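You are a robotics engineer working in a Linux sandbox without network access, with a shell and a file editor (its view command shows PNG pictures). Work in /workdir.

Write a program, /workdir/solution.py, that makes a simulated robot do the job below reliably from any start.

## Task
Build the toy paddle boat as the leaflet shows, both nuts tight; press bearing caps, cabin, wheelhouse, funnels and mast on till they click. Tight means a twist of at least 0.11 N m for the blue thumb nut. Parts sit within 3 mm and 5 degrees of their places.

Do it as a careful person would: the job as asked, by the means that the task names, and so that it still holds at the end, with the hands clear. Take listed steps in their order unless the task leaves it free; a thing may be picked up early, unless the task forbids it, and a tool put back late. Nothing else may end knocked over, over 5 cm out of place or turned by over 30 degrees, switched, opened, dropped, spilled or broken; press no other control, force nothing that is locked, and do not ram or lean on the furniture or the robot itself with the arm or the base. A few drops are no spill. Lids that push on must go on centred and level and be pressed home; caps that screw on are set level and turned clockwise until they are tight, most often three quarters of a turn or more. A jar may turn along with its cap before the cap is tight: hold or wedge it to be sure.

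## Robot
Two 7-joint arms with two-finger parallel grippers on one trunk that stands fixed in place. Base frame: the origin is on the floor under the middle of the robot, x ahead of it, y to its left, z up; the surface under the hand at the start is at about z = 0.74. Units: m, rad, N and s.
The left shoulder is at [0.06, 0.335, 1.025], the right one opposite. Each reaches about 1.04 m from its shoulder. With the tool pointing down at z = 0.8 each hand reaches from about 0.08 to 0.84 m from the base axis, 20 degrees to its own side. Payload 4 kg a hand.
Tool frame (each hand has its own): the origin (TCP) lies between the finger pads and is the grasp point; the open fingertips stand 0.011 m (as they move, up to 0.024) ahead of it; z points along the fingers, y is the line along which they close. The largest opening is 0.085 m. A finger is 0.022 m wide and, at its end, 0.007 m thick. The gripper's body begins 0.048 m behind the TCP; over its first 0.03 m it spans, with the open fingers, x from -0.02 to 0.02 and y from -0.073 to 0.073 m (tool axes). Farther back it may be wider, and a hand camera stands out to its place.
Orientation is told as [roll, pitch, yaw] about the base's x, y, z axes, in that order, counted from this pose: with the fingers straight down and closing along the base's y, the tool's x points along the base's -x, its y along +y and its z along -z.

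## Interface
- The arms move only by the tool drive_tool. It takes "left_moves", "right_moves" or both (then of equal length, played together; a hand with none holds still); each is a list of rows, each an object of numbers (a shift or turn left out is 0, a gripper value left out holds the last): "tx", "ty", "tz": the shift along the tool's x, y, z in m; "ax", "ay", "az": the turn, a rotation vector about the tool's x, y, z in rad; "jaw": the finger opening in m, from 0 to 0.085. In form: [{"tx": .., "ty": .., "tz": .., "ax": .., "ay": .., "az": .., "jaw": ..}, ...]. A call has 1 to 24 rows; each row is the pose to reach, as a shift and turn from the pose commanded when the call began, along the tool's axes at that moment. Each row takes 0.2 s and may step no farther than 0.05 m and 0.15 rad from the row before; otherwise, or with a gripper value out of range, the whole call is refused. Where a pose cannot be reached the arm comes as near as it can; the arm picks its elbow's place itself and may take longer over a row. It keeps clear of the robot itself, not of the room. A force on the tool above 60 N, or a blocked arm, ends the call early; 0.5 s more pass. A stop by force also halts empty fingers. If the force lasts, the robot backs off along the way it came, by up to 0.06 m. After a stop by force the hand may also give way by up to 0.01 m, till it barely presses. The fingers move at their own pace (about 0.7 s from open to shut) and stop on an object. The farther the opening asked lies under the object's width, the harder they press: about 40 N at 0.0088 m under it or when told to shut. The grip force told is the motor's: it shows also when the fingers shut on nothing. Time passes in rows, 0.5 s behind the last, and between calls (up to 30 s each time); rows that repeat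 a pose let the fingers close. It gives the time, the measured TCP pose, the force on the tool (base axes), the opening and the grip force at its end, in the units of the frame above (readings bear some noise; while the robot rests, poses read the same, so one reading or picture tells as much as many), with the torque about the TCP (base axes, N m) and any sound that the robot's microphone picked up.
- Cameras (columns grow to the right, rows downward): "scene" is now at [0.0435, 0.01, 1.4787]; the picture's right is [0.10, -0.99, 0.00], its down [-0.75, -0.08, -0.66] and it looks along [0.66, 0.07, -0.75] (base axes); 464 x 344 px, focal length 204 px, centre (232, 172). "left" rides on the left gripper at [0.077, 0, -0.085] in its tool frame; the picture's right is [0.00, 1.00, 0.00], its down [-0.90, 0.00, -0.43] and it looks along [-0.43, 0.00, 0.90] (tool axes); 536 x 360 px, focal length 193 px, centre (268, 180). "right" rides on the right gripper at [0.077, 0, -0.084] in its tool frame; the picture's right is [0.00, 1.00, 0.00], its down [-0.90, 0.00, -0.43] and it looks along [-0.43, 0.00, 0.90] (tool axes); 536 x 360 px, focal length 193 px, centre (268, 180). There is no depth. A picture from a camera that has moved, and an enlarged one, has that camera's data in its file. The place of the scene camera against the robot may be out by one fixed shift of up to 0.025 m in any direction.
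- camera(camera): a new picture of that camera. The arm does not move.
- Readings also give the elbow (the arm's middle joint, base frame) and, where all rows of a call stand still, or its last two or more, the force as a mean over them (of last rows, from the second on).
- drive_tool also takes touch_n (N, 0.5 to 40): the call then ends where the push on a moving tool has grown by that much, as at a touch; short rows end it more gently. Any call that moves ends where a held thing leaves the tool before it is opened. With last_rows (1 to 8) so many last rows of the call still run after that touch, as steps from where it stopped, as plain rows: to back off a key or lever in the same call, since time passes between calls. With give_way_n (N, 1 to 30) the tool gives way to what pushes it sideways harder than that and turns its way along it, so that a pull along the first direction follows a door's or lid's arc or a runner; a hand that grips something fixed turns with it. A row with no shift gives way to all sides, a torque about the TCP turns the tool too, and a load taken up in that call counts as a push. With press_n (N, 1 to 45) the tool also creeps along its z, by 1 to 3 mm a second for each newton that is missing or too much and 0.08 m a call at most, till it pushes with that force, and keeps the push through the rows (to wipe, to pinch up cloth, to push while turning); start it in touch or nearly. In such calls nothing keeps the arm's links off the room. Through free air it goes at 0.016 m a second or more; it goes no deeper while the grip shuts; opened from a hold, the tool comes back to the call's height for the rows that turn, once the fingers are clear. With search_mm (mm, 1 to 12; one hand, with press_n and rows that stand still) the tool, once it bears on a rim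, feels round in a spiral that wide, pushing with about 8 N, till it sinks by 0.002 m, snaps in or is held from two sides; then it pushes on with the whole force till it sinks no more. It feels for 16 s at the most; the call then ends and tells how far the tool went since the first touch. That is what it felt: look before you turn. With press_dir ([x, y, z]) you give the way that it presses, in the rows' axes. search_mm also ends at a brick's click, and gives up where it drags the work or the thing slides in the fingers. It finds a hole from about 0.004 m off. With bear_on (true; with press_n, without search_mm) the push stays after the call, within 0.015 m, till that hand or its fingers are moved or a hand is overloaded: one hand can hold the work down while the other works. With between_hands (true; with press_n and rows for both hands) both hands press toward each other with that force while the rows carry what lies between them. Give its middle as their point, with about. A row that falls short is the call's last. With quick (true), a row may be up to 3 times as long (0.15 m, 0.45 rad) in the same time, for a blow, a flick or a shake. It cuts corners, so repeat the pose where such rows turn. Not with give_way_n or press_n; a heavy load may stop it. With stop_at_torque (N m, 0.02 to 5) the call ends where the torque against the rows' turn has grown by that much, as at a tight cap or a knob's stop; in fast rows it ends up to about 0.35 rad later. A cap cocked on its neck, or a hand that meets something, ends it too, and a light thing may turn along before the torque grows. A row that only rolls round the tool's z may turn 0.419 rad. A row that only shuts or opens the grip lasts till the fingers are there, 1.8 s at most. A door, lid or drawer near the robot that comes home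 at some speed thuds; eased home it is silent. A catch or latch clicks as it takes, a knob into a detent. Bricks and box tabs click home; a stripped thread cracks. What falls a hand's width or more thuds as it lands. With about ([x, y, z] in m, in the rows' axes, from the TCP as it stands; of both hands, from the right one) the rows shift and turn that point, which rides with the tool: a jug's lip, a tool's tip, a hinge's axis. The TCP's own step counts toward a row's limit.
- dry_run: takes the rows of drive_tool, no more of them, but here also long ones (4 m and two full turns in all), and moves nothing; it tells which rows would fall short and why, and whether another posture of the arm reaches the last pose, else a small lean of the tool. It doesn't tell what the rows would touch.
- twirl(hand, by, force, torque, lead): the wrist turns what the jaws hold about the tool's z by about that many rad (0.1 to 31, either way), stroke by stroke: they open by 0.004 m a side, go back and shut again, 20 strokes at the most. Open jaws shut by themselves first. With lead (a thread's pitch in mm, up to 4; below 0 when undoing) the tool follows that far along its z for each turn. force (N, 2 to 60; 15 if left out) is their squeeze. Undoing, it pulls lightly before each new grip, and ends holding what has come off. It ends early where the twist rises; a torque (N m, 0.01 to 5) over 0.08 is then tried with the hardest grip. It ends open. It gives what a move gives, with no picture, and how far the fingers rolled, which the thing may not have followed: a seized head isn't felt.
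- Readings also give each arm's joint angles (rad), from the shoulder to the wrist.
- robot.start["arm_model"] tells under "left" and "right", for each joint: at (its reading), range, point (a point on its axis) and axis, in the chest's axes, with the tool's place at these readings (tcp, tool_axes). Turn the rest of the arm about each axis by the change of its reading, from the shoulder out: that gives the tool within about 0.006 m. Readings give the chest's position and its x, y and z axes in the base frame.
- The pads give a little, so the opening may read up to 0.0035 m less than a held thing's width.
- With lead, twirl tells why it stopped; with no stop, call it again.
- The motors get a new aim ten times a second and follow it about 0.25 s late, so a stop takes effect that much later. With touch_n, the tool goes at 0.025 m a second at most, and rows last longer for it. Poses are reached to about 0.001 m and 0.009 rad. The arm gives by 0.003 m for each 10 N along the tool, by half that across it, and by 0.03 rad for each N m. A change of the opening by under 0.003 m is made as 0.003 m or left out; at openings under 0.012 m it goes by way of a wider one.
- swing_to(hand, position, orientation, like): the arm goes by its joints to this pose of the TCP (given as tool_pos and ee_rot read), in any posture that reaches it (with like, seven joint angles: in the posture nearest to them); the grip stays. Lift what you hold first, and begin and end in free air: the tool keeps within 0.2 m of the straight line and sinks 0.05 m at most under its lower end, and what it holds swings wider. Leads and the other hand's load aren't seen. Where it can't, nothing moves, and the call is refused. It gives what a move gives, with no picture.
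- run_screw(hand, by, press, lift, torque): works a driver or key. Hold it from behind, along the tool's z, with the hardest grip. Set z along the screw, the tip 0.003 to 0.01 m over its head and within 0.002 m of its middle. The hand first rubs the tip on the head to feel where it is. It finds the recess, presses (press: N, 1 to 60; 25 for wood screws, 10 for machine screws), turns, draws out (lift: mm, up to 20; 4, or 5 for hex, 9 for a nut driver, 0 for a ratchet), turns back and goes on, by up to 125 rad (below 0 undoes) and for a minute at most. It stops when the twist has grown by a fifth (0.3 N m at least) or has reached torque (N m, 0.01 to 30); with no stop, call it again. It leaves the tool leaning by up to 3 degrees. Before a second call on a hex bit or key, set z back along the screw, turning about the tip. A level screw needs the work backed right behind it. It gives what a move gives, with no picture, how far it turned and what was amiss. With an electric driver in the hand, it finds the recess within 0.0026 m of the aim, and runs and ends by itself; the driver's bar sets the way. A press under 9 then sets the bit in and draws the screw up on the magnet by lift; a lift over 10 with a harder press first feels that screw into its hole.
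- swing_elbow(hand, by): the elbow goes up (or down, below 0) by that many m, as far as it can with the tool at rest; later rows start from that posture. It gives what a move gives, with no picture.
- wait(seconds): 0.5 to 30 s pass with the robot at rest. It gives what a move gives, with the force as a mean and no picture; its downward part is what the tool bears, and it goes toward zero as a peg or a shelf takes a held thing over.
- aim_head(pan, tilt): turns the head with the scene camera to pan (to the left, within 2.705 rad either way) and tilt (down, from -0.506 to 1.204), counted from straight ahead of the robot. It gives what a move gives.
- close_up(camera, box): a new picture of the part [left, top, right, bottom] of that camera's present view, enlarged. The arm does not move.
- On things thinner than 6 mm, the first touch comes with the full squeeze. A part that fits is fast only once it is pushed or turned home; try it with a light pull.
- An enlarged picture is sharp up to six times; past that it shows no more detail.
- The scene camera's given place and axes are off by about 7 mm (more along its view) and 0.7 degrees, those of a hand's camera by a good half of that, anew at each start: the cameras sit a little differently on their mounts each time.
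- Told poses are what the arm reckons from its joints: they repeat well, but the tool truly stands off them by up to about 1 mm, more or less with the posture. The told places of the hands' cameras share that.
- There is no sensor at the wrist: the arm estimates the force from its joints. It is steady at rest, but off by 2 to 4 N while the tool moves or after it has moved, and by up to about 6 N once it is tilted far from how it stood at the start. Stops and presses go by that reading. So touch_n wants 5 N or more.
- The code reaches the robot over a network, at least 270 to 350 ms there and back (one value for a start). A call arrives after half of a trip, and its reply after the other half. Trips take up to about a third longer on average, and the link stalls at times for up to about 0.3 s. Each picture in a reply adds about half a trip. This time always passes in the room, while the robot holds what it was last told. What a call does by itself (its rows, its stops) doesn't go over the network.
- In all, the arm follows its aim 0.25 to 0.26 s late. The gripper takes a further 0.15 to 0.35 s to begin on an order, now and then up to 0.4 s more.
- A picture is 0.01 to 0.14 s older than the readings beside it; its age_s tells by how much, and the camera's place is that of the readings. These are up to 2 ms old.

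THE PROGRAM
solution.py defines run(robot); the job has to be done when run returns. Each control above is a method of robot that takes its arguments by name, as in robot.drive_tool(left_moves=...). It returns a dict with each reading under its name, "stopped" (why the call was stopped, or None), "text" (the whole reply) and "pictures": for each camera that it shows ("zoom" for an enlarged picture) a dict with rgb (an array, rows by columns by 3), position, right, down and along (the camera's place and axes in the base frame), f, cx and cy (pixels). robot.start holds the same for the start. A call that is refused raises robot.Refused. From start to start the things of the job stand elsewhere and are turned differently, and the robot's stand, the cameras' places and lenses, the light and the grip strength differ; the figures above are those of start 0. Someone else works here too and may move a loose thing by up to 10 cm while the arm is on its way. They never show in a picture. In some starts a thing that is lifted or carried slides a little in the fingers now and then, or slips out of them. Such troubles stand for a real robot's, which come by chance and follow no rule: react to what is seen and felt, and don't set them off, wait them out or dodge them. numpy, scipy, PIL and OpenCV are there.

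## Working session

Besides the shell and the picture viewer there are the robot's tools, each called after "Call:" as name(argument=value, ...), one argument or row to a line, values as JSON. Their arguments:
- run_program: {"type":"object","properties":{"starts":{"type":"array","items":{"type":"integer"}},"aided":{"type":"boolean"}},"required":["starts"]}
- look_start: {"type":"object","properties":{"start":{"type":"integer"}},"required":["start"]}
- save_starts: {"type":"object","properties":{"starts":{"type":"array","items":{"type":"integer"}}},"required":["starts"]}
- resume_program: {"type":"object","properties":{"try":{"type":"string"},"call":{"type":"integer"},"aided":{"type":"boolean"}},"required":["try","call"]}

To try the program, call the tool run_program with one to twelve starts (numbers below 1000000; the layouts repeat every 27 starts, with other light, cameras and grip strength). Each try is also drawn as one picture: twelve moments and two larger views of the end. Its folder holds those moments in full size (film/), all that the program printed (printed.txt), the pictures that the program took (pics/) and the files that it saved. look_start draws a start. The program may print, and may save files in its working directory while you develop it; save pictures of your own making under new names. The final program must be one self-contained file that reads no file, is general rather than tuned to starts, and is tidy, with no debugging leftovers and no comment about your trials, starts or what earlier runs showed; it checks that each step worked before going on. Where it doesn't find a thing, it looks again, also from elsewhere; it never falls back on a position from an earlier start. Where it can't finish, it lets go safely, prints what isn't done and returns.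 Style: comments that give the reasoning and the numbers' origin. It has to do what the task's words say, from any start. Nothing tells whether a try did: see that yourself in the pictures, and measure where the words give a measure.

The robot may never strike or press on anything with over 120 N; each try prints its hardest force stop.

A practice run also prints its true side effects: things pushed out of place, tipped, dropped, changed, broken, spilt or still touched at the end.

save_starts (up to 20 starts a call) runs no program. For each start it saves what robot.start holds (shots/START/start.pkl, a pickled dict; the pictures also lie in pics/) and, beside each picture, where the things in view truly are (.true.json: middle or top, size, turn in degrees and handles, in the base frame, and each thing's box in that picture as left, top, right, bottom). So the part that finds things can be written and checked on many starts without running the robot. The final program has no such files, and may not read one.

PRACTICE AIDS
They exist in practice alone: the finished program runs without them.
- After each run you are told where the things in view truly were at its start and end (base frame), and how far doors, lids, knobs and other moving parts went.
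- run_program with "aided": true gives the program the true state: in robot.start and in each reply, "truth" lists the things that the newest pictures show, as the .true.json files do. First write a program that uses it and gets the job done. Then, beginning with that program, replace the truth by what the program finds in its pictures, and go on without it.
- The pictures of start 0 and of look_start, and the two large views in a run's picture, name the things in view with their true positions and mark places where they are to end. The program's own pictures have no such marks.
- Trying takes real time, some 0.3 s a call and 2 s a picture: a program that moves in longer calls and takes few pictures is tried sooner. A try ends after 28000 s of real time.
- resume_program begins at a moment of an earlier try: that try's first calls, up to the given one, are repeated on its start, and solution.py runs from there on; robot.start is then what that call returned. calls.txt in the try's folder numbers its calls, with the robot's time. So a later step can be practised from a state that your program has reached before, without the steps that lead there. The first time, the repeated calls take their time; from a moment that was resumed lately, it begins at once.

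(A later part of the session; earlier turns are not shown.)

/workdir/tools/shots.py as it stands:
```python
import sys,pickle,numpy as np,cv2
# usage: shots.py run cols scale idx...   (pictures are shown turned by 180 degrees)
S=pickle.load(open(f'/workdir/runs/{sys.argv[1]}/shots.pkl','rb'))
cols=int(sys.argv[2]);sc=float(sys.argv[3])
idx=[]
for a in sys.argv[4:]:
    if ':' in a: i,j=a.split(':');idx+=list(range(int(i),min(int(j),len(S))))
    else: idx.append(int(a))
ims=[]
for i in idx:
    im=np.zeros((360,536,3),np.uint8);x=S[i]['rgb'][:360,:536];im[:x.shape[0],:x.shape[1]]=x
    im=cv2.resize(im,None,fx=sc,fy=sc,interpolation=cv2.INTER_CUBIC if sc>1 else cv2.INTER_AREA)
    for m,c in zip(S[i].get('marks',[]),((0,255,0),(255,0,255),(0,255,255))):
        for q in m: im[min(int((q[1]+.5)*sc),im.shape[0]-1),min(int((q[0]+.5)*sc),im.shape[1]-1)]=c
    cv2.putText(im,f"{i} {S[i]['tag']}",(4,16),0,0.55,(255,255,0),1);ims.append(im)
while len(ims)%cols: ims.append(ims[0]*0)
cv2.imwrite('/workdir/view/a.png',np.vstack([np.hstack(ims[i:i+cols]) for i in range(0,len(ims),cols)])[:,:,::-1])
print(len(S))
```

```bash
cd /workdir && python3 - <<'E'
import pickle,numpy as np
for s in (2,4,16):
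    C=pickle.load(open(f'runs/021_start{s}/calls.pkl','rb'))
    last={}
    for n,kw,r in C:
        for t in r.get('truth') or []:
            if 'centre' in t and t['centre'][2]>0.74: last[t['name'],round(t['centre'][2],2)>0.775]=t
    print(s)
    for k,t in sorted(last.items()):
        if k[1] or 'hull' in k[0]: print('  ',t['name'],t['centre'],t.get('size'),t.get('foot_top_z'),t.get('tilt'))
E
for s in 2 4 7 16; do grep -E '^\* fitted' runs/021_start$s/log.txt | grep -v ' -0.0[0-9]\] \[\| 0.0[0-9]\] \[' | awk '{printf "%s | ", $0}' | sed 's/\* fitted//g; s/  */ /g' | cut -c1-2600; echo; echo; done
```

```text
2
   black bearing cap [0.663, 0.174, 0.784] [0.03, 0.012, 0.012] [0.778, 0.79] 0
   blue thumb nut [0.649, -0.007, 0.791] [0.021, 0.021, 0.018] [0.782, 0.8] 0
   blue wheelhouse [0.664, 0.043, 0.834] [0.032, 0.038, 0.035] [0.816, 0.851] 0
   cream deck [0.659, 0.029, 0.785] [0.209, 0.096, 0.015] [0.778, 0.793] 0
   green sailor [0.625, 0.022, 0.8] [0.018, 0.018, 0.036] [0.782, 0.818] 0
   orange float block [0.673, 0.082, 0.78] [0.042, 0.036, 0.028] [0.766, 0.794] 0
   orange life ring [0.64, -0.041, 0.787] [0.033, 0.033, 0.01] [0.782, 0.792] 0
   purple sailor [0.685, 0.005, 0.8] [0.018, 0.018, 0.036] [0.782, 0.818] 0
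   red boat hull [0.666, 0.055, 0.767] [0.264, 0.096, 0.054] [0.74, 0.794] 0
   red funnel [0.661, 0.085, 0.835] [0.02, 0.02, 0.038] [0.816, 0.854] 0
   steel ballast weight [0.641, 0.038, 0.782] [0.024, 0.024, 0.02] [0.772, 0.792] 0
   white cabin [0.668, 0.061, 0.804] [0.068, 0.052, 0.043] [0.782, 0.825] 0
   yellow paddle wheel [0.695, 0.176, 0.785] [0.054, 0.08, 0.054] [0.753, 0.816] 11
4
   black bearing cap [0.696, 0.195, 0.784] [0.03, 0.012, 0.012] [0.778, 0.79] 0
   blue thumb nut [0.651, 0.152, 0.791] [0.021, 0.021, 0.018] [0.782, 0.8] 0
   blue wheelhouse [0.635, 0.08, 0.834] [0.032, 0.038, 0.035] [0.816, 0.851] 0
   cream deck [0.631, 0.065, 0.785] [0.209, 0.096, 0.015] [0.778, 0.793] 0
   green sailor [0.598, 0.057, 0.8] [0.018, 0.018, 0.036] [0.782, 0.818] 0
   orange float block [0.669, 0.101, 0.779] [0.042, 0.036, 0.028] [0.765, 0.793] 0
   orange life ring [0.615, -0.006, 0.787] [0.033, 0.033, 0.01] [0.782, 0.792] 0
   purple sailor [0.658, 0.043, 0.8] [0.018, 0.018, 0.036] [0.782, 0.818] 0
   red boat hull [0.637, 0.092, 0.767] [0.264, 0.096, 0.054] [0.74, 0.794] 0
   red funnel [0.657, 0.115, 0.835] [0.02, 0.02, 0.038] [0.816, 0.854] 0
   steel ballast weight [0.624, 0.069, 0.782] [0.024, 0.024, 0.02] [0.772, 0.792] 0
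   white cabin [0.639, 0.098, 0.804] [0.068, 0.052, 0.043] [0.782, 0.825] 0
   yellow paddle wheel [0.718, 0.183, 0.785] [0.054, 0.08, 0.054] [0.753, 0.817] 11
16
   black bearing cap [0.677, 0.171, 0.784] [0.03, 0.012, 0.012] [0.778, 0.79] 0
   blue thumb nut [0.642, 0.119, 0.791] [0.021, 0.021, 0.018] [0.782, 0.8] 0
   blue wheelhouse [0.642, 0.045, 0.834] [0.032, 0.038, 0.035] [0.816, 0.851] 0
   cream deck [0.642, 0.029, 0.785] [0.209, 0.096, 0.015] [0.778, 0.793] 0
   green sailor [0.611, 0.014, 0.8] [0.018, 0.018, 0.036] [0.782, 0.818] 0
   orange float block [0.665, 0.071, 0.779] [0.042, 0.036, 0.028] [0.765, 0.793] 0
   orange life ring [0.642, -0.044, 0.787] [0.033, 0.033, 0.01] [0.782, 0.792] 0
   purple sailor [0.673, 0.013, 0.8] [0.018, 0.018, 0.036] [0.782, 0.818] 0
   red boat hull [0.642, 0.057, 0.767] [0.264, 0.096, 0.054] [0.74, 0.794] 0
   red funnel [0.657, 0.084, 0.835] [0.02, 0.02, 0.038] [0.816, 0.854] 0
   steel ballast weight [0.63, 0.028, 0.782] [0.024, 0.024, 0.02] [0.772, 0.792] 0
   white cabin [0.642, 0.063, 0.804] [0.068, 0.052, 0.043] [0.782, 0.825] 0
   yellow mast [0.642, 0.049, 0.867] [0.018, 0.018, 0.047] [0.843, 0.89] 0
   yellow paddle wheel [0.688, 0.163, 0.784] [0.054, 0.08, 0.054] [0.752, 0.816] 11
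 weight 0.865 [ 0.71 -0.16 0.52] [ -1.01 -10.2 0. ] | hull 0.717 [ 0.18 0.66 -0.26] [-0.62 -0.16 -0.88] | weight 0.81 [1.14 0.13 0.46] [-8.01 -8.62 -0. ] | hull 0.803 [-0.12 0.36 -0.39] [-0.86 0.12 -0.18] | float 0.86 [-0.45 -1.5 1.83] [-4.33 0.24 -5.83] | wheel 0.902 [ 0.39 -0.18 -0.35] [ 1.07 1.47 -4.55] | cap 0.884 [ 0. -0.12 0.22] [-0.86 0.8 -3.05] | hull 0.809 [ 0.15 -0.26 -0.14] [ 0.27 -0.06 -1.07] | nut 0.865 [-3.47 -2.95 0.53] [ 6.34 4.7 -0. ] | nut 0.884 [-0.27 -0.03 1.1 ] [ 0.34 -0.77 -0. ] | nut 0.849 [ 1.34 -0.23 0.88] [-0.45 -0.69 -0. ] | nut 0.93 [ 1.07 -0.14 -1.04] [1.06 0.07 0. ] | deck 0.984 [-0.05 0.36 -0. ] [-0. -0. -3.2] | nut 0.887 [-1.32 -4.28 0.41] [-16.32 10.24 0. ] | nut 0.894 [0.18 0.72 0.82] [0.05 0.78 0. ] | nut 0.86 [4.02 2.31 0.73] [0.13 0.65 0. ] | nut 0.895 [ 3.72 3.11 -0.74] [ 0.46 -0.27 -0. ] | nut 0.924 [ 4.16 3.53 -0.33] [ 0.03 -0.19 -0. ] | purple sailor 0.793 [ 0.13 -0.25 0.55] [ 7.91 -6.21 0. ] | green sailor 0.137 [-3.09 1.92 -0.37] [-14.2 -14.99 -0. ] | deck 0.882 [-0.26 0.17 -0. ] [ 0.08 -0.01 -0.07] | ring 0.996 [0.17 0.48 0.6 ] [ 2.94 -1.82 0. ] | cabin 0.812 [1.19 0.17 1.04] [-1.38 -7.62 -3. ] | wheelhouse 0.77 [-0.57 -0.05 1.05] [-1.19 16.58 -2.71] | funnel 0.99 [-0.51 -1.8 1.23] [-31.84 22.31 -0. ] | cabin 0.0 [0. 0. 0.] [0. 0. 0.] | funnel 1.0 [ 0.39 -0.91 1.59] [ 5.82 3.52 -0. ] | mast 0.491 [-1.65 -5.57 0.55] [-57.28 13.43 0. ] | 


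 hull 0.722 [ 0.12 -0.13 -0.2 ] [-0.13 -0.1 -2.82] | weight 0.867 [ 0.47 -0.18 0.32] [-4.31 -0.58 0. ] | hull 0.768 [ 0.56 0.28 -0.2 ] [-0.04 0.47 3.17] | weight 0.817 [0.36 0.27 0.26] [-2.81 -1.31 -0. ] | hull 0.946 [ 0.03 0.16 -0.4 ] [-0.67 0.47 -0.41] | float 0.811 [1.1 1.31 0.96] [ 0.53 -3. 3.76] | hull 0.878 [ 0.38 -0.34 -0.19] [-0.64 0.4 -0.35] | wheel 0.949 [-0.05 -0.02 -0.52] [-0.97 -2.22 -2.28] | cap 0.929 [ 0.18 0.05 -0.13] [ 4.19 1.84 -1.59] | hull 0.741 [ 0.86 0.5 -0.13] [-0.42 0.1 1.56] | cap 0.864 [-0.14 0.29 0.79] [-0.9 -0.27 -0.63] | hull 0.823 [ 0.13 0.81 -0.44] [ 0.25 0.04 -1.08] | deck 0.919 [ 0.64 1.36 -0.58] [-0.07 1.02 -1.55] | nut 0.899 [-0.42 0.08 0.44] [12.37 6.05 0. ] | nut 0.919 [ 0.39 -0.59 0.98] [ 0.14 -0.54 0. ] | nut 0.919 [ 1.2 -1.13 -0.1 ] [-0.33 -0.49 -0. ] | nut 0.953 [ 0.94 -1.45 -0.1 ] [ 0.96 0.18 -0. ] | nut 0.86 [-0.14 -1.46 0.36] [ 0.24 -0.32 0. ] | deck 1.0 [ 0.21 0.38 -0. ] [-0.01 0. -1.4 ] | nut 0.863 [-0.75 0.01 -0.11] [-20.21 13.39 -0. ] | nut 0.871 [0.16 0.5 1.01] [ 0.17 0.61 -0. ] | nut 0.884 [ 1.15 2.34 -0.16] [ 0.3 -0.43 -0. ] | nut 0.895 [1.55 2.33 0.34] [ 0.15 0.72 -0. ] | nut 0.895 [ 1.89 2.11 -0.11] [-0.2 1.01 -0. ] | purple sailor 0.841 [-0.04 0.95 0.43] [ 4.32 -3.1 -0. ] | deck 0.855 [ 0.24 0.66 -0. ] [-0.05 0.08 3.84] | green sailor 0.821 [0.48 0.88 0.37] [ 5.5 0.82 -0. ] | ring 0.988 [0.48 0.28 0.28] [0.54 2.36 0. ] | cabin 0.779 [ 1.78 -0.22 0.63] [-2.92 8.72 -4.19] | wheelhouse 0.705 [ 0.67 -0.03 1.34] [-8.53 -8.2 -1.58] | funnel 1.0 [ 0.66 -0.78 1.17] [1.08 3.44 0. ] | cabin 1.0 [0.09 0.23 0. ] [-0.01 0.01 -0.51] | cabin 0.0 [0. 0. 0.] [0. 0. 0.] | cabin 0.0 [0. 0. 0.] [0. 0. 0.] | cabin 1.0 [ 0. -0.11 -0. ] [ 0.01 0. -0.42] | cabin 1.0 [-0.36 0.21 0. ] [-0.01 -0.02 -0.61] | cabin 0.923 [ 0.04 -0.14 -0. ] [ 0.01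 0. -0.47] | cabin 0.958 [ 0.19 -0.27 0. ] [ 0.01 0.02 -1.8 ] | funnel 0.891 [0.62 0.35 1.48] [ 1.08 0.05 -0. ] | mast 0.831 [0.52 0.17 1.04] [1.77 2.13 0. ] | 


 weight 0.93 [0.44 0.81 0.45] [ 5.66 -8.69 -0. ] | hull 0.791 [ 0.12 0.23 -0.2 ] [-0.11 0.04 1.24] | weight 0.929 [ 0.25 -0.07 0.35] [-0.54 2.41 0. ] | hull 0.879 [-0.24 -0.05 -0.4 ] [-0.55 -0.32 -0.15] | float 0.807 [ 0.14 -0.96 1.1 ] [-4.64 -2.7 -5.02] | hull 0.955 [-0.05 -0.22 -0.15] [-0.64 -0.37 -0.19] | wheel 0.846 [-0.24 -0.18 -0.79] [-0.87 3.78 0. ] | cap 0.972 [ 0.08 -0.34 0.81] [ -0.54 -16.91 -8.9 ] | hull 0.785 [ 0.57 0.14 -0.16] [-0.2 -0.36 1.68] | cap 0.909 [-0.18 0.42 0.25] [-2.82 -0.96 -0.5 ] | deck 0.91 [0.1 0.63 0.59] [-1.85 0.52 -3.82] | nut 0.822 [-0.91 -0.12 0.46] [0.35 4.76 0. ] | nut 0.884 [-0.17 -0.52 1.39] [-0.11 -0.83 0. ] | nut 0.872 [ 0.98 -1.73 0.37] [-0.89 -0.72 0. ] | nut 0.862 [ 0.86 -2.09 -0.78] [1.54 0.01 0. ] | deck 0.926 [0.25 0.18 0.14] [0.9 0.18 7.52] | nut 0.839 [-0.27 -0.24 1.56] [-1.32 -3.22 -0. ] | nut 0.849 [-0.53 0.5 1.31] [ 0.29 0.25 -0. ] | nut 0.884 [ 1.63 1.06 -0.34] [-1.01 2.03 0. ] | nut 0.884 [0.3 0.72 0.32] [0.28 0.53 0. ] | nut 0.884 [ 1.18 0.67 -0.22] [ 0.38 0.46 -0. ] | deck 0.843 [-0.25 0.6 -0. ] [-0.06 0.01 -1.41] | purple sailor 0.781 [0.31 0.48 0.44] [-2.84 -4.86 -0. ] | green sailor 0.811 [ 0.06 -0.79 0.99] [-2.77 3.12 -0. ] | ring 0.938 [ 0.25 -0.35 0.79] [ 3.23 -0.74 -0. ] | cabin 0.857 [0.54 0.8 0.49] [ 0.27 -5.48 3.02] | wheelhouse 0.802 [-0.18 -0.35 0.38] [-4.67 30.65 -4.92] | cabin 0.925 [-0.66 0.75 0. ] [-0.05 -0.04 1.02] | cabin 0.946 [-0.11 0.79 -0. ] [-0.05 -0.02 0.19] | cabin 0.875 [-0.47 0.69 -0. ] [-0.04 -0.06 0.9 ] | funnel 1.0 [-0.91 -0.33 2.08] [ 0.43 -3.65 -0. ] | cabin 1.0 [-0.12 -0.21 0. ] [ 0.02 -0.01 0.75] | cabin 1.0 [-0.08 0.01 0.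 ] [ 0. -0.01 0.56] | funnel 0.488 [ 0.08 -2.6 -1.9 ] [ 4.86 -1.84 -0. ] | 


 weight 0.908 [-0.14 1.02 0.23] [-0.55 0.4 0. ] | hull 0.8 [ 0.05 -0.04 -0.19] [-0.38 0.06 1.18] | weight 0.831 [ 1.1 -0.36 0.62] [ -4.36 -10.64 -0. ] | hull 0.872 [-0.35 0.58 -0.11] [-0.32 0.04 0.29] | float 0.86 [-1.02 -1.28 1.7 ] [-22.24 9.23 -2.92] | cap 0.917 [-0.22 0.27 1.13] [ 2.33 -19.97 0.59] | cap 0.906 [-0.83 -0.62 0.53] [-1.81 -2.64 -3.95] | hull 0.779 [ 0.14 0.06 -0.28] [ 0.46 -0.15 0.77] | deck 0.919 [0.84 0.72 0.5 ] [ 3.03 -2.59 6.11] | deck 0.854 [-0.24 -0.42 0.1 ] [-0.13 0.17 1.29] | nut 0.876 [-1.53 -4.11 1.28] [ -0. -10.59 -0. ] | nut 0.906 [0.75 0.32 1.49] [-1.15 -0.46 -0. ] | nut 0.884 [ 1.84 -1.16 -0.25] [-0.22 -0.57 -0. ] | nut 0.907 [ 1.52 -0.95 -0.13] [ 0.78 -0.1 0. ] | deck 0.978 [ 0.07 0.28 -0. ] [-0.01 -0. -2.18] | nut 0.825 [-0.31 -0.46 0.52] [-22.93 12.17 -0. ] | nut 0.894 [0.03 0.13 1.47] [ 0.66 -0.09 -0. ] | nut 0.894 [ 1.48 1.96 -0.21] [ 0.32 -0.24 -0. ] | nut 0.824 [ 2.51 2.3 -0.11] [ 0.41 -1.1 -0. ] | nut 0.8 [ 2.35 2.18 -0.15] [ 0.45 -1.21 -0. ] | purple sailor 0.757 [-0.14 -0.01 1.05] [ 3.4 -5.32 -0. ] | green sailor 0.825 [-0.12 -0.26 1.36] [2.77 1.26 0. ] | deck 0.838 [-0.4 -0.11 0.1 ] [-0.14 0.31 1.86] | ring 0.978 [0.53 0.18 0.81] [ 1.55 1.73 -0. ] | deck 0.0 [-1.36 0.68 0. ] [0. 0. 0.] | cabin 0.412 [-3.32 0.67 0.94] [-5.77 0.43 -2.93] | wheelhouse 0.696 [ 0.31 -0.27 1.87] [ -3.05 -14.92 -2.9 ] | cabin 0.705 [ 0.89 -1.5 0. ] [ 0.15 0.06 -1.46] | funnel 0.983 [ 0.83 -0.72 1.95] [-1.21 1.09 -0. ] | cabin 1.0 [0.42 0. 0. ] [-0. 0.03 -2.12] | cabin 1.0 [-0.07 -0.06 0. ] [ 0. -0. -1.44] | cabin 1.0 [-0.12 0.52 0. ] [-0.03 -0. -1.56] | funnel 0.972 [-2.9 -2.81 1.82] [ 2.75 -0.41 0. ] | mast 0.781 [0.84 2.12 1.61] [ 0.32 -0.82 0. ] | 
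```

```bash
cd /workdir && ls runs | sed 's/.*_start//' | sort -n | uniq -c | tr '\n' ' '; echo; ls shots; for s in 2 4 7 16; do stat -c '%y %n' runs/021_start$s/{solution.py,log.txt,film.png,ck_37.pkl} 2>/dev/null; done; cat runs/021_start2/printed.txt | head; head -5 runs/021_start2/calls.txt; tail -3 runs/021_start2/calls.txt
```

```text
      7 0       2 1      11 2       5 3       1 3_cal.pkl       3 4       2 5       3 7       1 9       1 11       1 13       3 16       1 17 
0
1
10
11
12
13
14
15
16
17
18
19
2
3
4
5
6
7
8
9
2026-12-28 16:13:29.958623550 +0000 runs/021_start2/solution.py
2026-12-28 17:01:26.830605848 +0000 runs/021_start2/log.txt
1970-01-01 00:00:00.000000000 +0000 runs/021_start2/film.png
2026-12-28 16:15:03.446415788 +0000 runs/021_start2/ck_37.pkl
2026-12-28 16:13:31.121354342 +0000 runs/021_start4/solution.py
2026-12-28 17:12:36.899918789 +0000 runs/021_start4/log.txt
1970-01-01 00:00:00.000000000 +0000 runs/021_start4/film.png
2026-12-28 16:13:31.168391246 +0000 runs/021_start7/solution.py
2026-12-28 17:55:29.863010324 +0000 runs/021_start7/log.txt
1970-01-01 00:00:00.000000000 +0000 runs/021_start7/film.png
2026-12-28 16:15:10.780557484 +0000 runs/021_start7/ck_37.pkl
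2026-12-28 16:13:31.700899077 +0000 runs/021_start16/solution.py
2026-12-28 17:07:32.486409293 +0000 runs/021_start16/log.txt
1970-01-01 00:00:00.000000000 +0000 runs/021_start16/film.png
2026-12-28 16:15:10.818276782 +0000 runs/021_start16/ck_37.pkl
1 4.7 s drive_tool
2 6.3 s drive_tool
3 6.7 s close_up
4 8.6 s drive_tool
5 9.0 s close_up
513 1290.7 s drive_tool
514 1294.5 s drive_tool
515 1295.7 s drive_tool
```

```bash
cd /workdir && awk '/=== step 13/,/=== step 15/' runs/021_start2/log.txt | cut -c1-330
```

```text
* === step 13 wheelhouse
* plan wheelhouse left 9.853 31.9 43.9 tilt 0.565 yaw -0.933 -0.273 relay False
  #400 l drive n=11 d=[56.0, -389.2, 16.8, 595.8] jaw=0.06 -> [829.6 422.2 865.5] F [-0.8, -2.2, 2.6] Tz 0.35 w 59.8 0.1  
  #401 l drive n=2 d=[-8.2, -0.1, 11.5, -0.1] -> [829.4 422.5 850.7] F [1.0, -1.7, 3.3] Tz 0.25 w 59.8 0.1  
  #402 picture 110 zoom 1.3
  #403 picture 111 zoom 6.0
* inspect wheelhouse [(0.762, array([ 0.1 , -0.13,  0.05]), -2.5), (0.677, array([-1.51, -1.31,  0.04]), 0.64)]
  #404 l drive n=3 d=[-26.4, -0.6, 38.7, 0.1] jaw=0.0439 -> [829.7 422.8 804.4] F [-0.6, -1.6, 4.0] Tz 0.24 w 44.1 0.1  
  #405 l drive touch_n=7 n=7 d=[-13.2, -0.0, 19.1, -2.0] -> [830.  422.8 780.6] F [0.8, -0.3, 4.6] Tz 0.12 w 44.1 0.1  
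  #406 l drive n=3 d=[0.0, 0.0, 0.0, 0.0] jaw=0.0209 -> [830.1 422.7 780.9] F [0.6, -0.3, 5.1] Tz 0.11 w 31.8 54.5  
  #407 picture 112 zoom 4.8
* load wheelhouse 0.713 [-0.11 -0.03 -0.02] [ 1.09 -0.98 -2.89] [0.16 0.16 0.14]
  #408 l drive n=4 d=[55.5, -0.1, -80.1, 1.5] -> [830.1 423.1 878.4] F [0.0, 0.2, 4.4] Tz 0.14 w 31.8 54.7  
  #409 l drive n=12 d=[136.8, 391.1, 86.6, -546.9] -> [611.6  61.2 884.4] F [-0.4, -0.7, 3.7] Tz 0.2 w 31.8 54.8  
  #410 picture 113 zoom 2.2
* boat 0.828 [659.93  31.19 740.64] -1.847 [1.06 0.07 0.64] [-0.6 -1.6]
  #411 l drive n=3 d=[37.8, -0.2, 25.8, 3.1] -> [655.7  48.7 884.6] F [-0.9, 0.1, 2.5] Tz 0.17 w 31.8 54.3  
  #412 l drive n=2 d=[-0.1, 0.0, -0.2, 1.6] -> [655.6  49.  884.7] F [-0.8, 0.2, 1.6] Tz 0.18 w 31.8 54.5  
  #413 picture 114 zoom 4.4
* load wheelhouse 0.578 [ 0.04  0.01 -0.26] [ 0.13  2.88 -1.29] [0.13 0.12 0.35]
* fitted cabin 0.827 [0.2  0.46 0.03] [ 0.   -0.09  0.44]
  #414 l drive n=2 d=[-4.6, -0.4, 6.2, -2.5] -> [655.5  49.3 877.4] F [0.0, -0.2, 4.4] Tz 0.05 w 31.8 54.7  
  #415 l drive n=2 d=[-6.4, 0.0, 9.1, 1.0] -> [655.8  49.2 866.3] F [-0.9, 0.4, 3.3] Tz 0.04 w 31.8 54.5  
* off [ 0.57 -0.12 11.24] [0.1  2.03 2.86]
  #416 l drive touch_n=5 n=12 d=[-8.8, -0.0, 12.3, 1.0] -> [655.5  49.2 864. ] F [0.0, 0.2, 4.1] Tz -0.1 w 31.8 54.6 stopped in row 6 (left hand): the force on the tool changed  
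* depth wheelhouse True [ 0.27 -0.12  8.94]
  #417 l drive press_n=9 search_mm=3 n=6 d=[0.0, 0.0, 0.0, 0.0] -> [654.2  49.5 858.2] F [1.4, 0.1, 4.1] Tz 0.14 w 31.8 54.7 stopped in row 6 (left hand): it sank and bears again, or is ['the left tool went since the first touch: [-0.0014, 0.0004, -0.0059]']
  #418 l drive press_n=2 n=6 d=[0.0, 0.0, 0.0, 0.0] -> [654.6  49.6 860.6] F [0.5, 0.6, 1.8] Tz 0.13 w 31.8 54.8  
* search wheelhouse [-0.63  0.28  5.54]
  #419 l drive n=2 d=[14.1, 0.0, -20.0, 0.0] -> [654.5  50.  884.4] F [0.5, 0.0, 1.3] Tz 0.26 w 31.8 54.1  
  #420 l drive n=2 d=[0.7, 0.7, 0.2, 3.6] -> [655.4  48.6 884.5] F [-0.3, 0.5, 1.1] Tz 0.13 w 31.8 54.5  
  #421 picture 115 zoom 2.1
* boat 0.821 [659.65  31.89 740.56] -1.847 [-0.28  0.7   0.56] [-1.31 -2.8 ]
  #422 l drive n=2 d=[-0.4, -0.7, -0.5, 2.4] -> [655.1  49.5 885.3] F [0.0, 0.1, 1.7] Tz 0.03 w 31.8 54.1  
  #423 picture 116 zoom 4.4
* load wheelhouse 0.606 [-0.04  0.   -0.19] [ 0.19  1.58 -0.57] [0.13 0.12 0.34]
* fitted cabin 0.781 [0.18 0.02 0.02] [ 0.02 -0.07  0.4 ]
  #424 l drive n=2 d=[-4.5, -0.1, 6.5, -1.9] -> [655.2  49.6 876.6] F [0.2, -0.8, 1.7] Tz 0.23 w 31.8 54.8  
  #425 l drive n=2 d=[-6.2, 0.0, 8.8, -1.4] -> [655.2  49.8 866.3] F [-0.6, -1.2, 2.4] Tz 0.09 w 31.8 54.5  
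* off [ 0.28  0.22 11.07] [ 2.28  3.03 -3.26]
  #426 l drive touch_n=5 n=12 d=[-8.6, 0.1, 12.3, -1.4] -> [654.8  49.3 858.2] F [-0.2, 0.7, 3.7] Tz 0.17 w 31.8 54.3 stopped in row 9 (left hand): the force on the tool changed  
* depth wheelhouse True [-0.12 -0.28  2.97]
  #427 l drive press_n=10 n=6 d=[0.0, 0.0, 0.0, 0.0] -> [654.6  49.2 858. ] F [-0.9, 1.3, 10.5] Tz 0.08 w 31.8 54.2  
* press wheelhouse 10 [-0.32 -0.38  2.77] False
  #428 l drive press_n=16 n=6 d=[0.0, 0.0, 0.0, 0.0] -> [654.6  49.2 857.9] F [-3.7, 2.7, 17.2] Tz 0.06 w 31.8 54.5  
* press wheelhouse 16 [-0.32 -0.38  2.67] False
  #429 l drive press_n=23 n=6 d=[0.0, 0.0, 0.0, 0.0] -> [654.7  49.5 857.7] F [-4.8, 3.0, 23.7] Tz 0.05 w 31.8 54.7  
* press wheelhouse 23 [-0.22 -0.08  2.47] False
  #430 l drive press_n=30 n=6 d=[0.0, 0.0, 0.0, 0.0] -> [654.8  49.2 856.3] F [-5.5, 3.1, 30.1] Tz 0.01 w 31.8 54.4  ['heard: snap']
* press wheelhouse 30 [-0.12 -0.38  1.07] True
  #431 l drive press_n=2 n=6 d=[0.0, 0.0, 0.0, 0.0] -> [655.5  49.  856.8] F [-0.2, 0.7, 2.9] Tz 0.1 w 31.8 54.4  
  #432 l drive n=3 d=[0.0, 0.0, 0.0, 0.0] jaw=0.0368 -> [654.9  49.8 856.7] F [-1.4, 0.5, 1.6] Tz 0.14 w 36.7 0.1  
  #433 l drive n=3 d=[25.4, -0.5, -37.0, 1.6] -> [654.6  50.2 901.6] F [1.4, -0.7, 2.7] Tz 0.19 w 36.7 0.1  
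  #434 picture 117 zoom 5.3
* fitted wheelhouse 0.77 [-0.57 -0.05  1.05] [-1.19 16.58 -2.71]
== checkpoint step 13 call 434
* === step 14 funnel
* plan funnel right 5.203 20.8 32.8 tilt 0.435 yaw 0.0 1.033 relay False
  #435 l drive n=12 d=[-129.1, -329.7, -221.3, -259.3] -> [ 520.5  430.6 1011.3] F [1.0, -0.6, 3.0] Tz 0.19 w 36.7 0.1  
  #436 r drive n=8 d=[192.9, -75.5, 168.8, 0.3] jaw=0.06 -> [ 729.3 -353.6  861.1] F [0.7, -0.5, -0.3] Tz 0.02 w 59.8 0.0  
  #437 picture 118 zoom 1.8
  #438 picture 119 zoom 6.0
* inspect funnel [(0.798, array([ 0.02, -0.18, -0.05]), 0.0)]
  #439 r drive n=3 d=[-23.5, 0.5, 48.5, -0.1] jaw=0.032799999999999996 -> [ 728.6 -354.3  807.8] F [0.5, 0.2, -0.6] Tz -0.1 w 33.3 0.0  
  #440 r drive touch_n=7 n=5 d=[-6.8, 0.1, 14.4, -0.1] -> [ 729.2 -353.8  791.8] F [1.3, 0.2, 0.2] Tz -0.1 w 33.3 0.2  
  #441 r drive n=3 d=[0.0, 0.0, 0.0, 0.0] jaw=0.009800000000000001 -> [ 729.4 -354.1  792.1] F [1.4, 0.0, 1.2] Tz -0.15 w 20.3 50.7  
  #442 picture 120 zoom 5.9
* load funnel 0.906 [0.08 0.18 0.04] [-0.01 -2.1  -0.  ] [0.14 0.14 0.14]
  #443 r drive n=5 d=[54.0, -0.3, -111.2, -3.4] -> [ 729.  -353.3  915.5] F [0.9, 0.2, 0.2] Tz -0.16 w 20.3 51.7  
  #444 r drive n=11 d=[-60.3, -388.9, -31.8, -930.2] -> [660.4  35.2 913.9] F [0.6, 0.3, 0.7] Tz 0.06 w 20.3 51.6  
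  #445 picture 121 zoom 1.6
* boat 0.891 [658.57  33.96 739.95] -1.846 [-1.08  2.07 -0.05] [1.17 0.98]
  #446 r drive n=3 d=[42.0, -2.0, 19.5, -0.9] -> [682.5  75.7 914.4] F [0.3, -1.3, -0.4] Tz -0.06 w 20.3 51.3  
  #447 r drive n=2 d=[-7.3, -0.1, 15.5, 1.2] -> [683.3  76.  897.8] F [0.1, -0.1, -0.4] Tz -0.1 w 20.3 50.9  
  #448 picture 122 zoom 5.0
* load funnel 0.899 [-0.01  0.02  0.22] [ 0.35  1.1  -0.  ] [0.11 0.12 0.35]
* fitted cabin 0.857 [0.95 0.87 0.01] [-0.04  0.07 -1.73]
  #449 r drive n=2 d=[-2.6, 0.2, 7.8, 1.2] -> [683.3  76.3 889.6] F [-0.4, -0.9, 1.2] Tz -0.06 w 20.3 51.6  
  #450 r drive n=2 d=[-4.6, -0.0, 10.0, 0.3] -> [683.8  76.8 878.5] F [0.4, -1.1, 0.2] Tz 0.06 w 20.3 50.6  
* off [ 0.14  0.1  12.38] [-3.22  2.26  1.03]
  #451 r drive touch_n=5 n=12 d=[-7.2, -0.1, 14.8, 0.3] -> [683.8  76.8 875.9] F [1.0, -1.2, 0.7] Tz 0.06 w 20.3 51.1 stopped in row 6 (right hand): the force on the tool changed 
* depth funnel True [0.14 0.1  9.78]
  #452 r drive press_n=9 search_mm=3 n=6 d=[0.0, 0.0, 0.0, 0.0] -> [682.3  75.4 869.6] F [0.2, -1.0, 0.9] Tz 0.0 w 20.3 50.7 stopped in row 6 (right hand): it sank and bears again, or i ['the right tool went since the first touch: [-0.0012, -0.0015, -0.0067]']
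  #453 r drive press_n=2 n=6 d=[0.0, 0.0, 0.0, 0.0] -> [682.5  75.4 869.5] F [0.5, -0.8, 2.3] Tz 0.01 w 20.3 51.5  
* search funnel [-1.16 -1.3   3.38]
  #454 r drive press_n=10 n=6 d=[0.0, 0.0, 0.0, 0.0] -> [682.7  75.4 869.2] F [-1.3, -2.5, 10.9] Tz 0.04 w 20.3 51.1  
* press funnel 10 [-0.96 -1.3   3.08] False
  #455 r drive press_n=16 n=6 d=[0.0, 0.0, 0.0, 0.0] -> [682.6  75.1 869.1] F [-2.2, -2.6, 16.7] Tz 0.02 w 20.3 51.2  
* press funnel 16 [-1.06 -1.6   2.98] False
  #456 r drive press_n=23 n=6 d=[0.0, 0.0, 0.0, 0.0] -> [682.6  75.  867.5] F [-3.2, -3.9, 24.0] Tz 0.08 w 20.3 51.3  ['heard: snap']
* press funnel 23 [-1.06 -1.7   1.38] True
  #457 r drive press_n=2 n=6 d=[0.0, 0.0, 0.0, 0.0] -> [683.   75.2 867.7] F [0.5, -0.7, 3.4] Tz 0.1 w 20.3 51.0  
  #458 r drive n=3 d=[0.0, 0.0, 0.0, 0.0] jaw=0.025299999999999996 -> [682.9  75.2 866.8] F [0.6, -0.6, 0.7] Tz -0.05 w 25.2 0.0  
  #459 r drive n=3 d=[20.1, 0.5, -39.2, 5.3] -> [683.1  75.8 911.9] F [-0.2, 0.1, -0.3] Tz -0.04 w 25.2 0.1  
  #460 picture 123 zoom 6.0
* fitted funnel 0.99 [-0.51 -1.8   1.23] [-31.84  22.31  -0.  ]
== checkpoint step 14 call 460
* === step 15 funnel
```

```bash
cd /workdir && python3 - <<'E'
import pickle,numpy as np,collections
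C=pickle.load(open('runs/021_start2/calls.pkl','rb'))
T=[float(l.split()[1]) for l in open('runs/021_start2/calls.txt')]
d=np.diff([0]+T);S=collections.defaultdict(list)
for (n,kw,r),x in zip(C,d):
    k=n+(' touch' if 'touch_n' in kw else ' search' if 'search_mm' in kw else ' press' if 'press_n' in kw else '')
    S[k].append(x)
for k,v in S.items(): print(k,len(v),round(sum(v)),np.round(sorted(v)[-6:],1))
import os,glob
ck=sorted((int(f.split('_')[-1][:-4]),os.path.getmtime(f)) for f in glob.glob('runs/021_start2/ck_*'))
print([(n,round(T[n-1]),round(t-ck[0][1])) for n,t in ck])
print(C[416][2]['text']); print(C[416][2].keys())
E
grep -n "changed" runs/019*/log.txt | grep '\*' | cut -c1-200
```

```text
drive_tool 276 587 [4.8 5.1 7.2 7.8 8.  8.6]
close_up 131 81 [2.6 2.6 2.7 3.  3.1 3.2]
camera 5 2 [0.3 0.3 0.4 0.4 0.4]
drive_tool touch 47 115 [3.1 3.1 3.3 3.4 3.7 4.2]
drive_tool press 42 86 [2.1 2.1 2.1 2.1 2.1 2.1]
drive_tool search 6 77 [ 2.8  3.3 17.6 17.8 17.9 18. ]
twirl 8 346 [32.7 42.4 61.4 61.9 62.1 62.2]
[(37, 71, 0), (57, 108, 31), (77, 138, 60), (97, 168, 89), (117, 197, 118), (149, 254, 211), (182, 311, 310), (202, 344, 345), (223, 394, 421), (252, 624, 1039), (274, 672, 1123), (305, 902, 2152), (326, 938, 2199), (348, 990, 2301), (372, 1027, 2340), (399, 1074, 2410), (434, 1134, 2506), (460, 1178, 2588), (486, 1227, 2651), (512, 1289, 2780)]
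time_s: 1106.5
left_tool_pos: [0.6542, 0.0495, 0.8582]
left_ee_rot: [0.002, 0.614, 2.871]
left_contact_force: [1.4, 0.1, 4.1]
left_mean force: [-0.41, 0.94, 9.3]
left_torque: [0.05, 0.39, 0.14]
left_width: 0.0318
left_grasp_force: 54.7
left_joint angles: [0.67, 0.712, 0.265, 1.714, -0.232, 0.136, -0.03]
left_elbow: [0.2799, 0.1629, 1.3421]
right_tool_pos: [0.5203, -0.4299, 1.01]
right_ee_rot: [-0.002, 0.101, -3.14]
right_contact_force: [0.8, -0.2, -0.5]
right_mean force: [0.77, -0.38, -0.3]
right_torque: [0.02, 0.02, -0.03]
right_width: 0.0392
right_grasp_force: 0.0
right_joint angles: [-0.333, 0.354, -0.14, 1.552, 0.028, 1.14, 0.195]
right_elbow: [0.1949, -0.3828, 1.4199]
left joints allow a turn about the tool's z of: [4.363, -4.014]
the left tool went since the first touch: [-0.0014, 0.0004, -0.0059]
chest position: [0.0001, -0.0001, 1.0246]
chest axes: [[1.0, 0.0, 0.0], [0.0, 1.0, 0.0], [0.0, 0.0, 1.0]]
head pan, tilt: [0.129, 0.862]
stopped in row 6 (left hand): it sank and bears again, or is held from two sides; the commanded pose is now the measured one
dict_keys(['stopped', 'text', 'time_s', 'left_tool_pos', 'left_ee_rot', 'left_contact_force', 'left_mean force', 'left_torque', 'left_width', 'left_grasp_force', 'left_joint angles', 'left_elbow', 'right_tool_pos', 'right_ee_rot', 'right_contact_force', 'right_mean force', 'right_torque', 'right_width', 'right_grasp_force', 'right_joint angles', 'right_elbow', "left joints allow a turn about the tool's z of", 'the left tool went since the first touch', 'chest position', 'chest axes', 'head pan, tilt', 'stopped in row 6 (left hand)', 'truth'])
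```

```bash
cd /workdir && cat dev/geofit.py | head -80; python3 tools/shots.py 021_start2 3 0.9 111 112 114 117 122 123 127 128 129
```

```text
import pickle,sys,json,os
exec(open('/workdir/dev/models.py').read())
from scipy.ndimage import gaussian_filter1d
np.set_printoptions(precision=2,suppress=True,linewidth=200)
S=pickle.load(open('runs/007_start3/shots.pkl','rb'));cal0=pickle.load(open('runs/007_start3_cal.pkl','rb'))
P0=dict(hull=(699,85,-79),weight=(558,145,0),float=(576,415,-109),wheel=(717,287,-86),cap=(726,357,-68),cabin=(812,315,-108),house=(751,448,-97),deck=(821,-189,-96),sailor=(719,-240,0),ring=(591,-101,0),nut=(714,-148,0),funnel=(655,-223,0),mast=(568,-305,0))
X={}
for k,(x,y,a) in P0.items():
    T=flat(x,y,0,np.radians(a))@flat(27.5*(k=='hull'),0)
    X[k,'@x'],X[k,'@y'],X[k,'@a']=T[0,3],T[1,3],a
    for n,v in G[k].items():X[k,n]=float(v)
for h in cal0:
    for i in range(6):X[h,i]=cal0[h][i]
    X[h,'z']=740.
V=[(i,s,NAME[s['tag']]) for i,s in enumerate(S) if s['tag'] in NAME]
for i,s,k in V:
    C=np.eye(4);C[:3,:3]=Rotation.from_matrix(np.array([s['right'],s['down'],s['along']]).T).as_matrix();C[:3,3]=s['position']*1e3-{'left':[.25,.95,-1.47],'right':[1.04,.07,-.5]}[s['hand']]
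    s['T']=C;s['grp']='v%s%d%d'%(s['hand'],round(s['p'][0]*500),round(s['p'][1]*500));s['im']=s['rgb'].astype('f4')
    for j in range(6):X[s['grp'],j]=0.
XP=dict(X)
if os.path.exists('dev/geo.pkl') and 'new' not in sys.argv: X.update({k:v for k,v in pickle.load(open('dev/geo.pkl','rb')).items() if k in X and k[0] not in sys.argv})
def cam(X,s):
    h=s['hand'];g=s['grp']
    return s['T']@pose([X[h,i]+X[g,i] for i in range(3)],[1e-3*(X[h,i]+X[g,i]) for i in range(3,6)])
def obj(X,k,s):return flat(X[k,'@x'],X[k,'@y'],X[s['hand'],'z'],np.radians(X[k,'@a']))
def proj(s,M,P):
    q=apply(M,P);return q[:,:2]/q[:,2:]*s['f']+[s['cx']-.5,s['cy']-.5]
def shape(X,k):return MAKE[k]({n:X[k,n] for n in G[k]})
def measure(s,u,n,sig):
    R=max(4,3*sig);d=np.arange(-R,R+.01,.5);t=n@[[0,1],[-1,0]]
    pr=0
    for o in(-1.5,0,1.5):
        m=(u[:,None]+d[None,:,None]*n[:,None]+o*t[:,None]).astype('f4');pr=pr+cv2.remap(s['im'],m[...,0],m[...,1],cv2.INTER_LINEAR,borderMode=cv2.BORDER_REPLICATE)/3
    st=norm(gaussian_filter1d(pr,1.6,axis=1,order=1,mode='nearest'))*2
    pk=np.zeros_like(st);pk[:,1:-1]=st[:,1:-1]*((st[:,1:-1]>=st[:,2:])&(st[:,1:-1]>st[:,:-2]))
    j=np.clip((pk**.7*np.exp(-.5*(d/sig)**2)).argmax(1),1,len(d)-2);r=np.arange(len(j))
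    a,b,c=st[r,j-1],st[r,j],st[r,j+1];off=d[j]+.5*np.clip(.5*(a-c)/np.minimum(a-2*b+c,-1e-6),-1,1)
    return off,pk[r,j]**2/(pk[r,j]**2+36)
def step(X,sig,geo):
    keys=list(X);ix={k:i for i,k in enumerate(keys)};H=np.zeros((len(keys),)*2);b=np.zeros(len(keys));allr=[]
    for k in G:
        sh=shape(X,k);dg={}
        if geo:
            for n in G[k]:
                Y=dict(X);Y[k,n]+=1e-4;e=shape(Y,k).edges
                if e.shape==sh.edges.shape:dg[n]=e[:,:3]
        for i,s,kk in V:
            if kk!=k:continue
            M=inv(cam(X,s))@obj(X,k,s);rows=sh.edges_seen(inv(M)[:3,3]);P=sh.edges[rows,:3]
            u=proj(s,M,P);ok=(u>5).all(1)&(u<[531,355]).all(1);rows,P,u=rows[ok],P[ok],u[ok]
            t=proj(s,M,P+sh.edges[rows,3:6]*.1)-u;n=unit(t)@[[0,1],[-1,0]]
            off,w=measure(s,u,n,sig*s['f']/1000);w=w/(1+(off/(.5*sig*s['f']/1000))**2)/1.5**2;s['dbg']=u,n,off,w
            cols=[(k,'@x'),(k,'@y'),(k,'@a'),(s['hand'],'z')]+[(s['hand'],j) for j in range(6)]+[(s['grp'],j) for j in range(6)];J=[]
            for c in cols:
                Y=dict(X);Y[c]+=1e-4;J.append(((proj(s,inv(cam(Y,s))@obj(Y,k,s),P)-u)*n).sum(1)*1e4)
            for nme,e in dg.items():cols.append((k,nme));J.append(((proj(s,M,e[rows])-u)*n).sum(1)*1e4)
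            J=np.array(J).T;c=[ix[a] for a in cols];H[np.ix_(c,c)]+=J.T@(J*w[:,None]);b[c]+=J.T@(w*off);allr+=list(np.abs(off[w>w.max()*.2]))
    for k in keys:
        if k[0] in G:sd=(.3 if k[1]=='@a' else .5) if k[1][0]=='@' else 2.
        elif k[0][0]=='v':sd=.25 if k[1]<3 else .7
        else:sd=.5 if k[1]=='z' else 10
        if k in(('hull','L'),('hull','W'),('deck','L'),('deck','W')):sd=.1
        H[ix[k],ix[k]]+=1/sd**2;b[ix[k]]+=(XP[k]-X[k])/sd**2
    d=np.linalg.solve(H,b)
    for k in keys:X[k]+=d[ix[k]]
    return np.median(allr)
for sig,geo in eval(os.environ.get('PLAN','[(8,0),(6,0),(6,0),(5,1),(5,1),(4,1),(3,1),(3,1),(2,1),(2,1),(2,1)]')):print(sig,round(step(X,sig,geo),2),end='; ')
print()
for k in list(G)+['left','right']:print(k,' '.join('%s=%.2f'%(n,v) for (a,n),v in X.items() if a==k))
print('views',np.array([[X[g,j] for j in range(6)] for g in {s['grp'] for _,s,_ in V}]).std(0))
pickle.dump(X,open('dev/geo.pkl','wb'))
os.makedirs('view/geo',exist_ok=True)
for i,s,k in V:
    im=cv2.resize(s['rgb'],None,fx=2,fy=2,interpolation=cv2.INTER_CUBIC)
    for u,n,o,w in zip(*s['dbg']):cv2.circle(im,tuple(np.round((u*2+.5)*8).astype(int).tolist()),10,(0,255,0) if w>.15 else (255,0,255),-1,cv2.LINE_AA,3)
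    cv2.imwrite('view/geo/%03d.png'%i,im[:,:,::-1])
136
```

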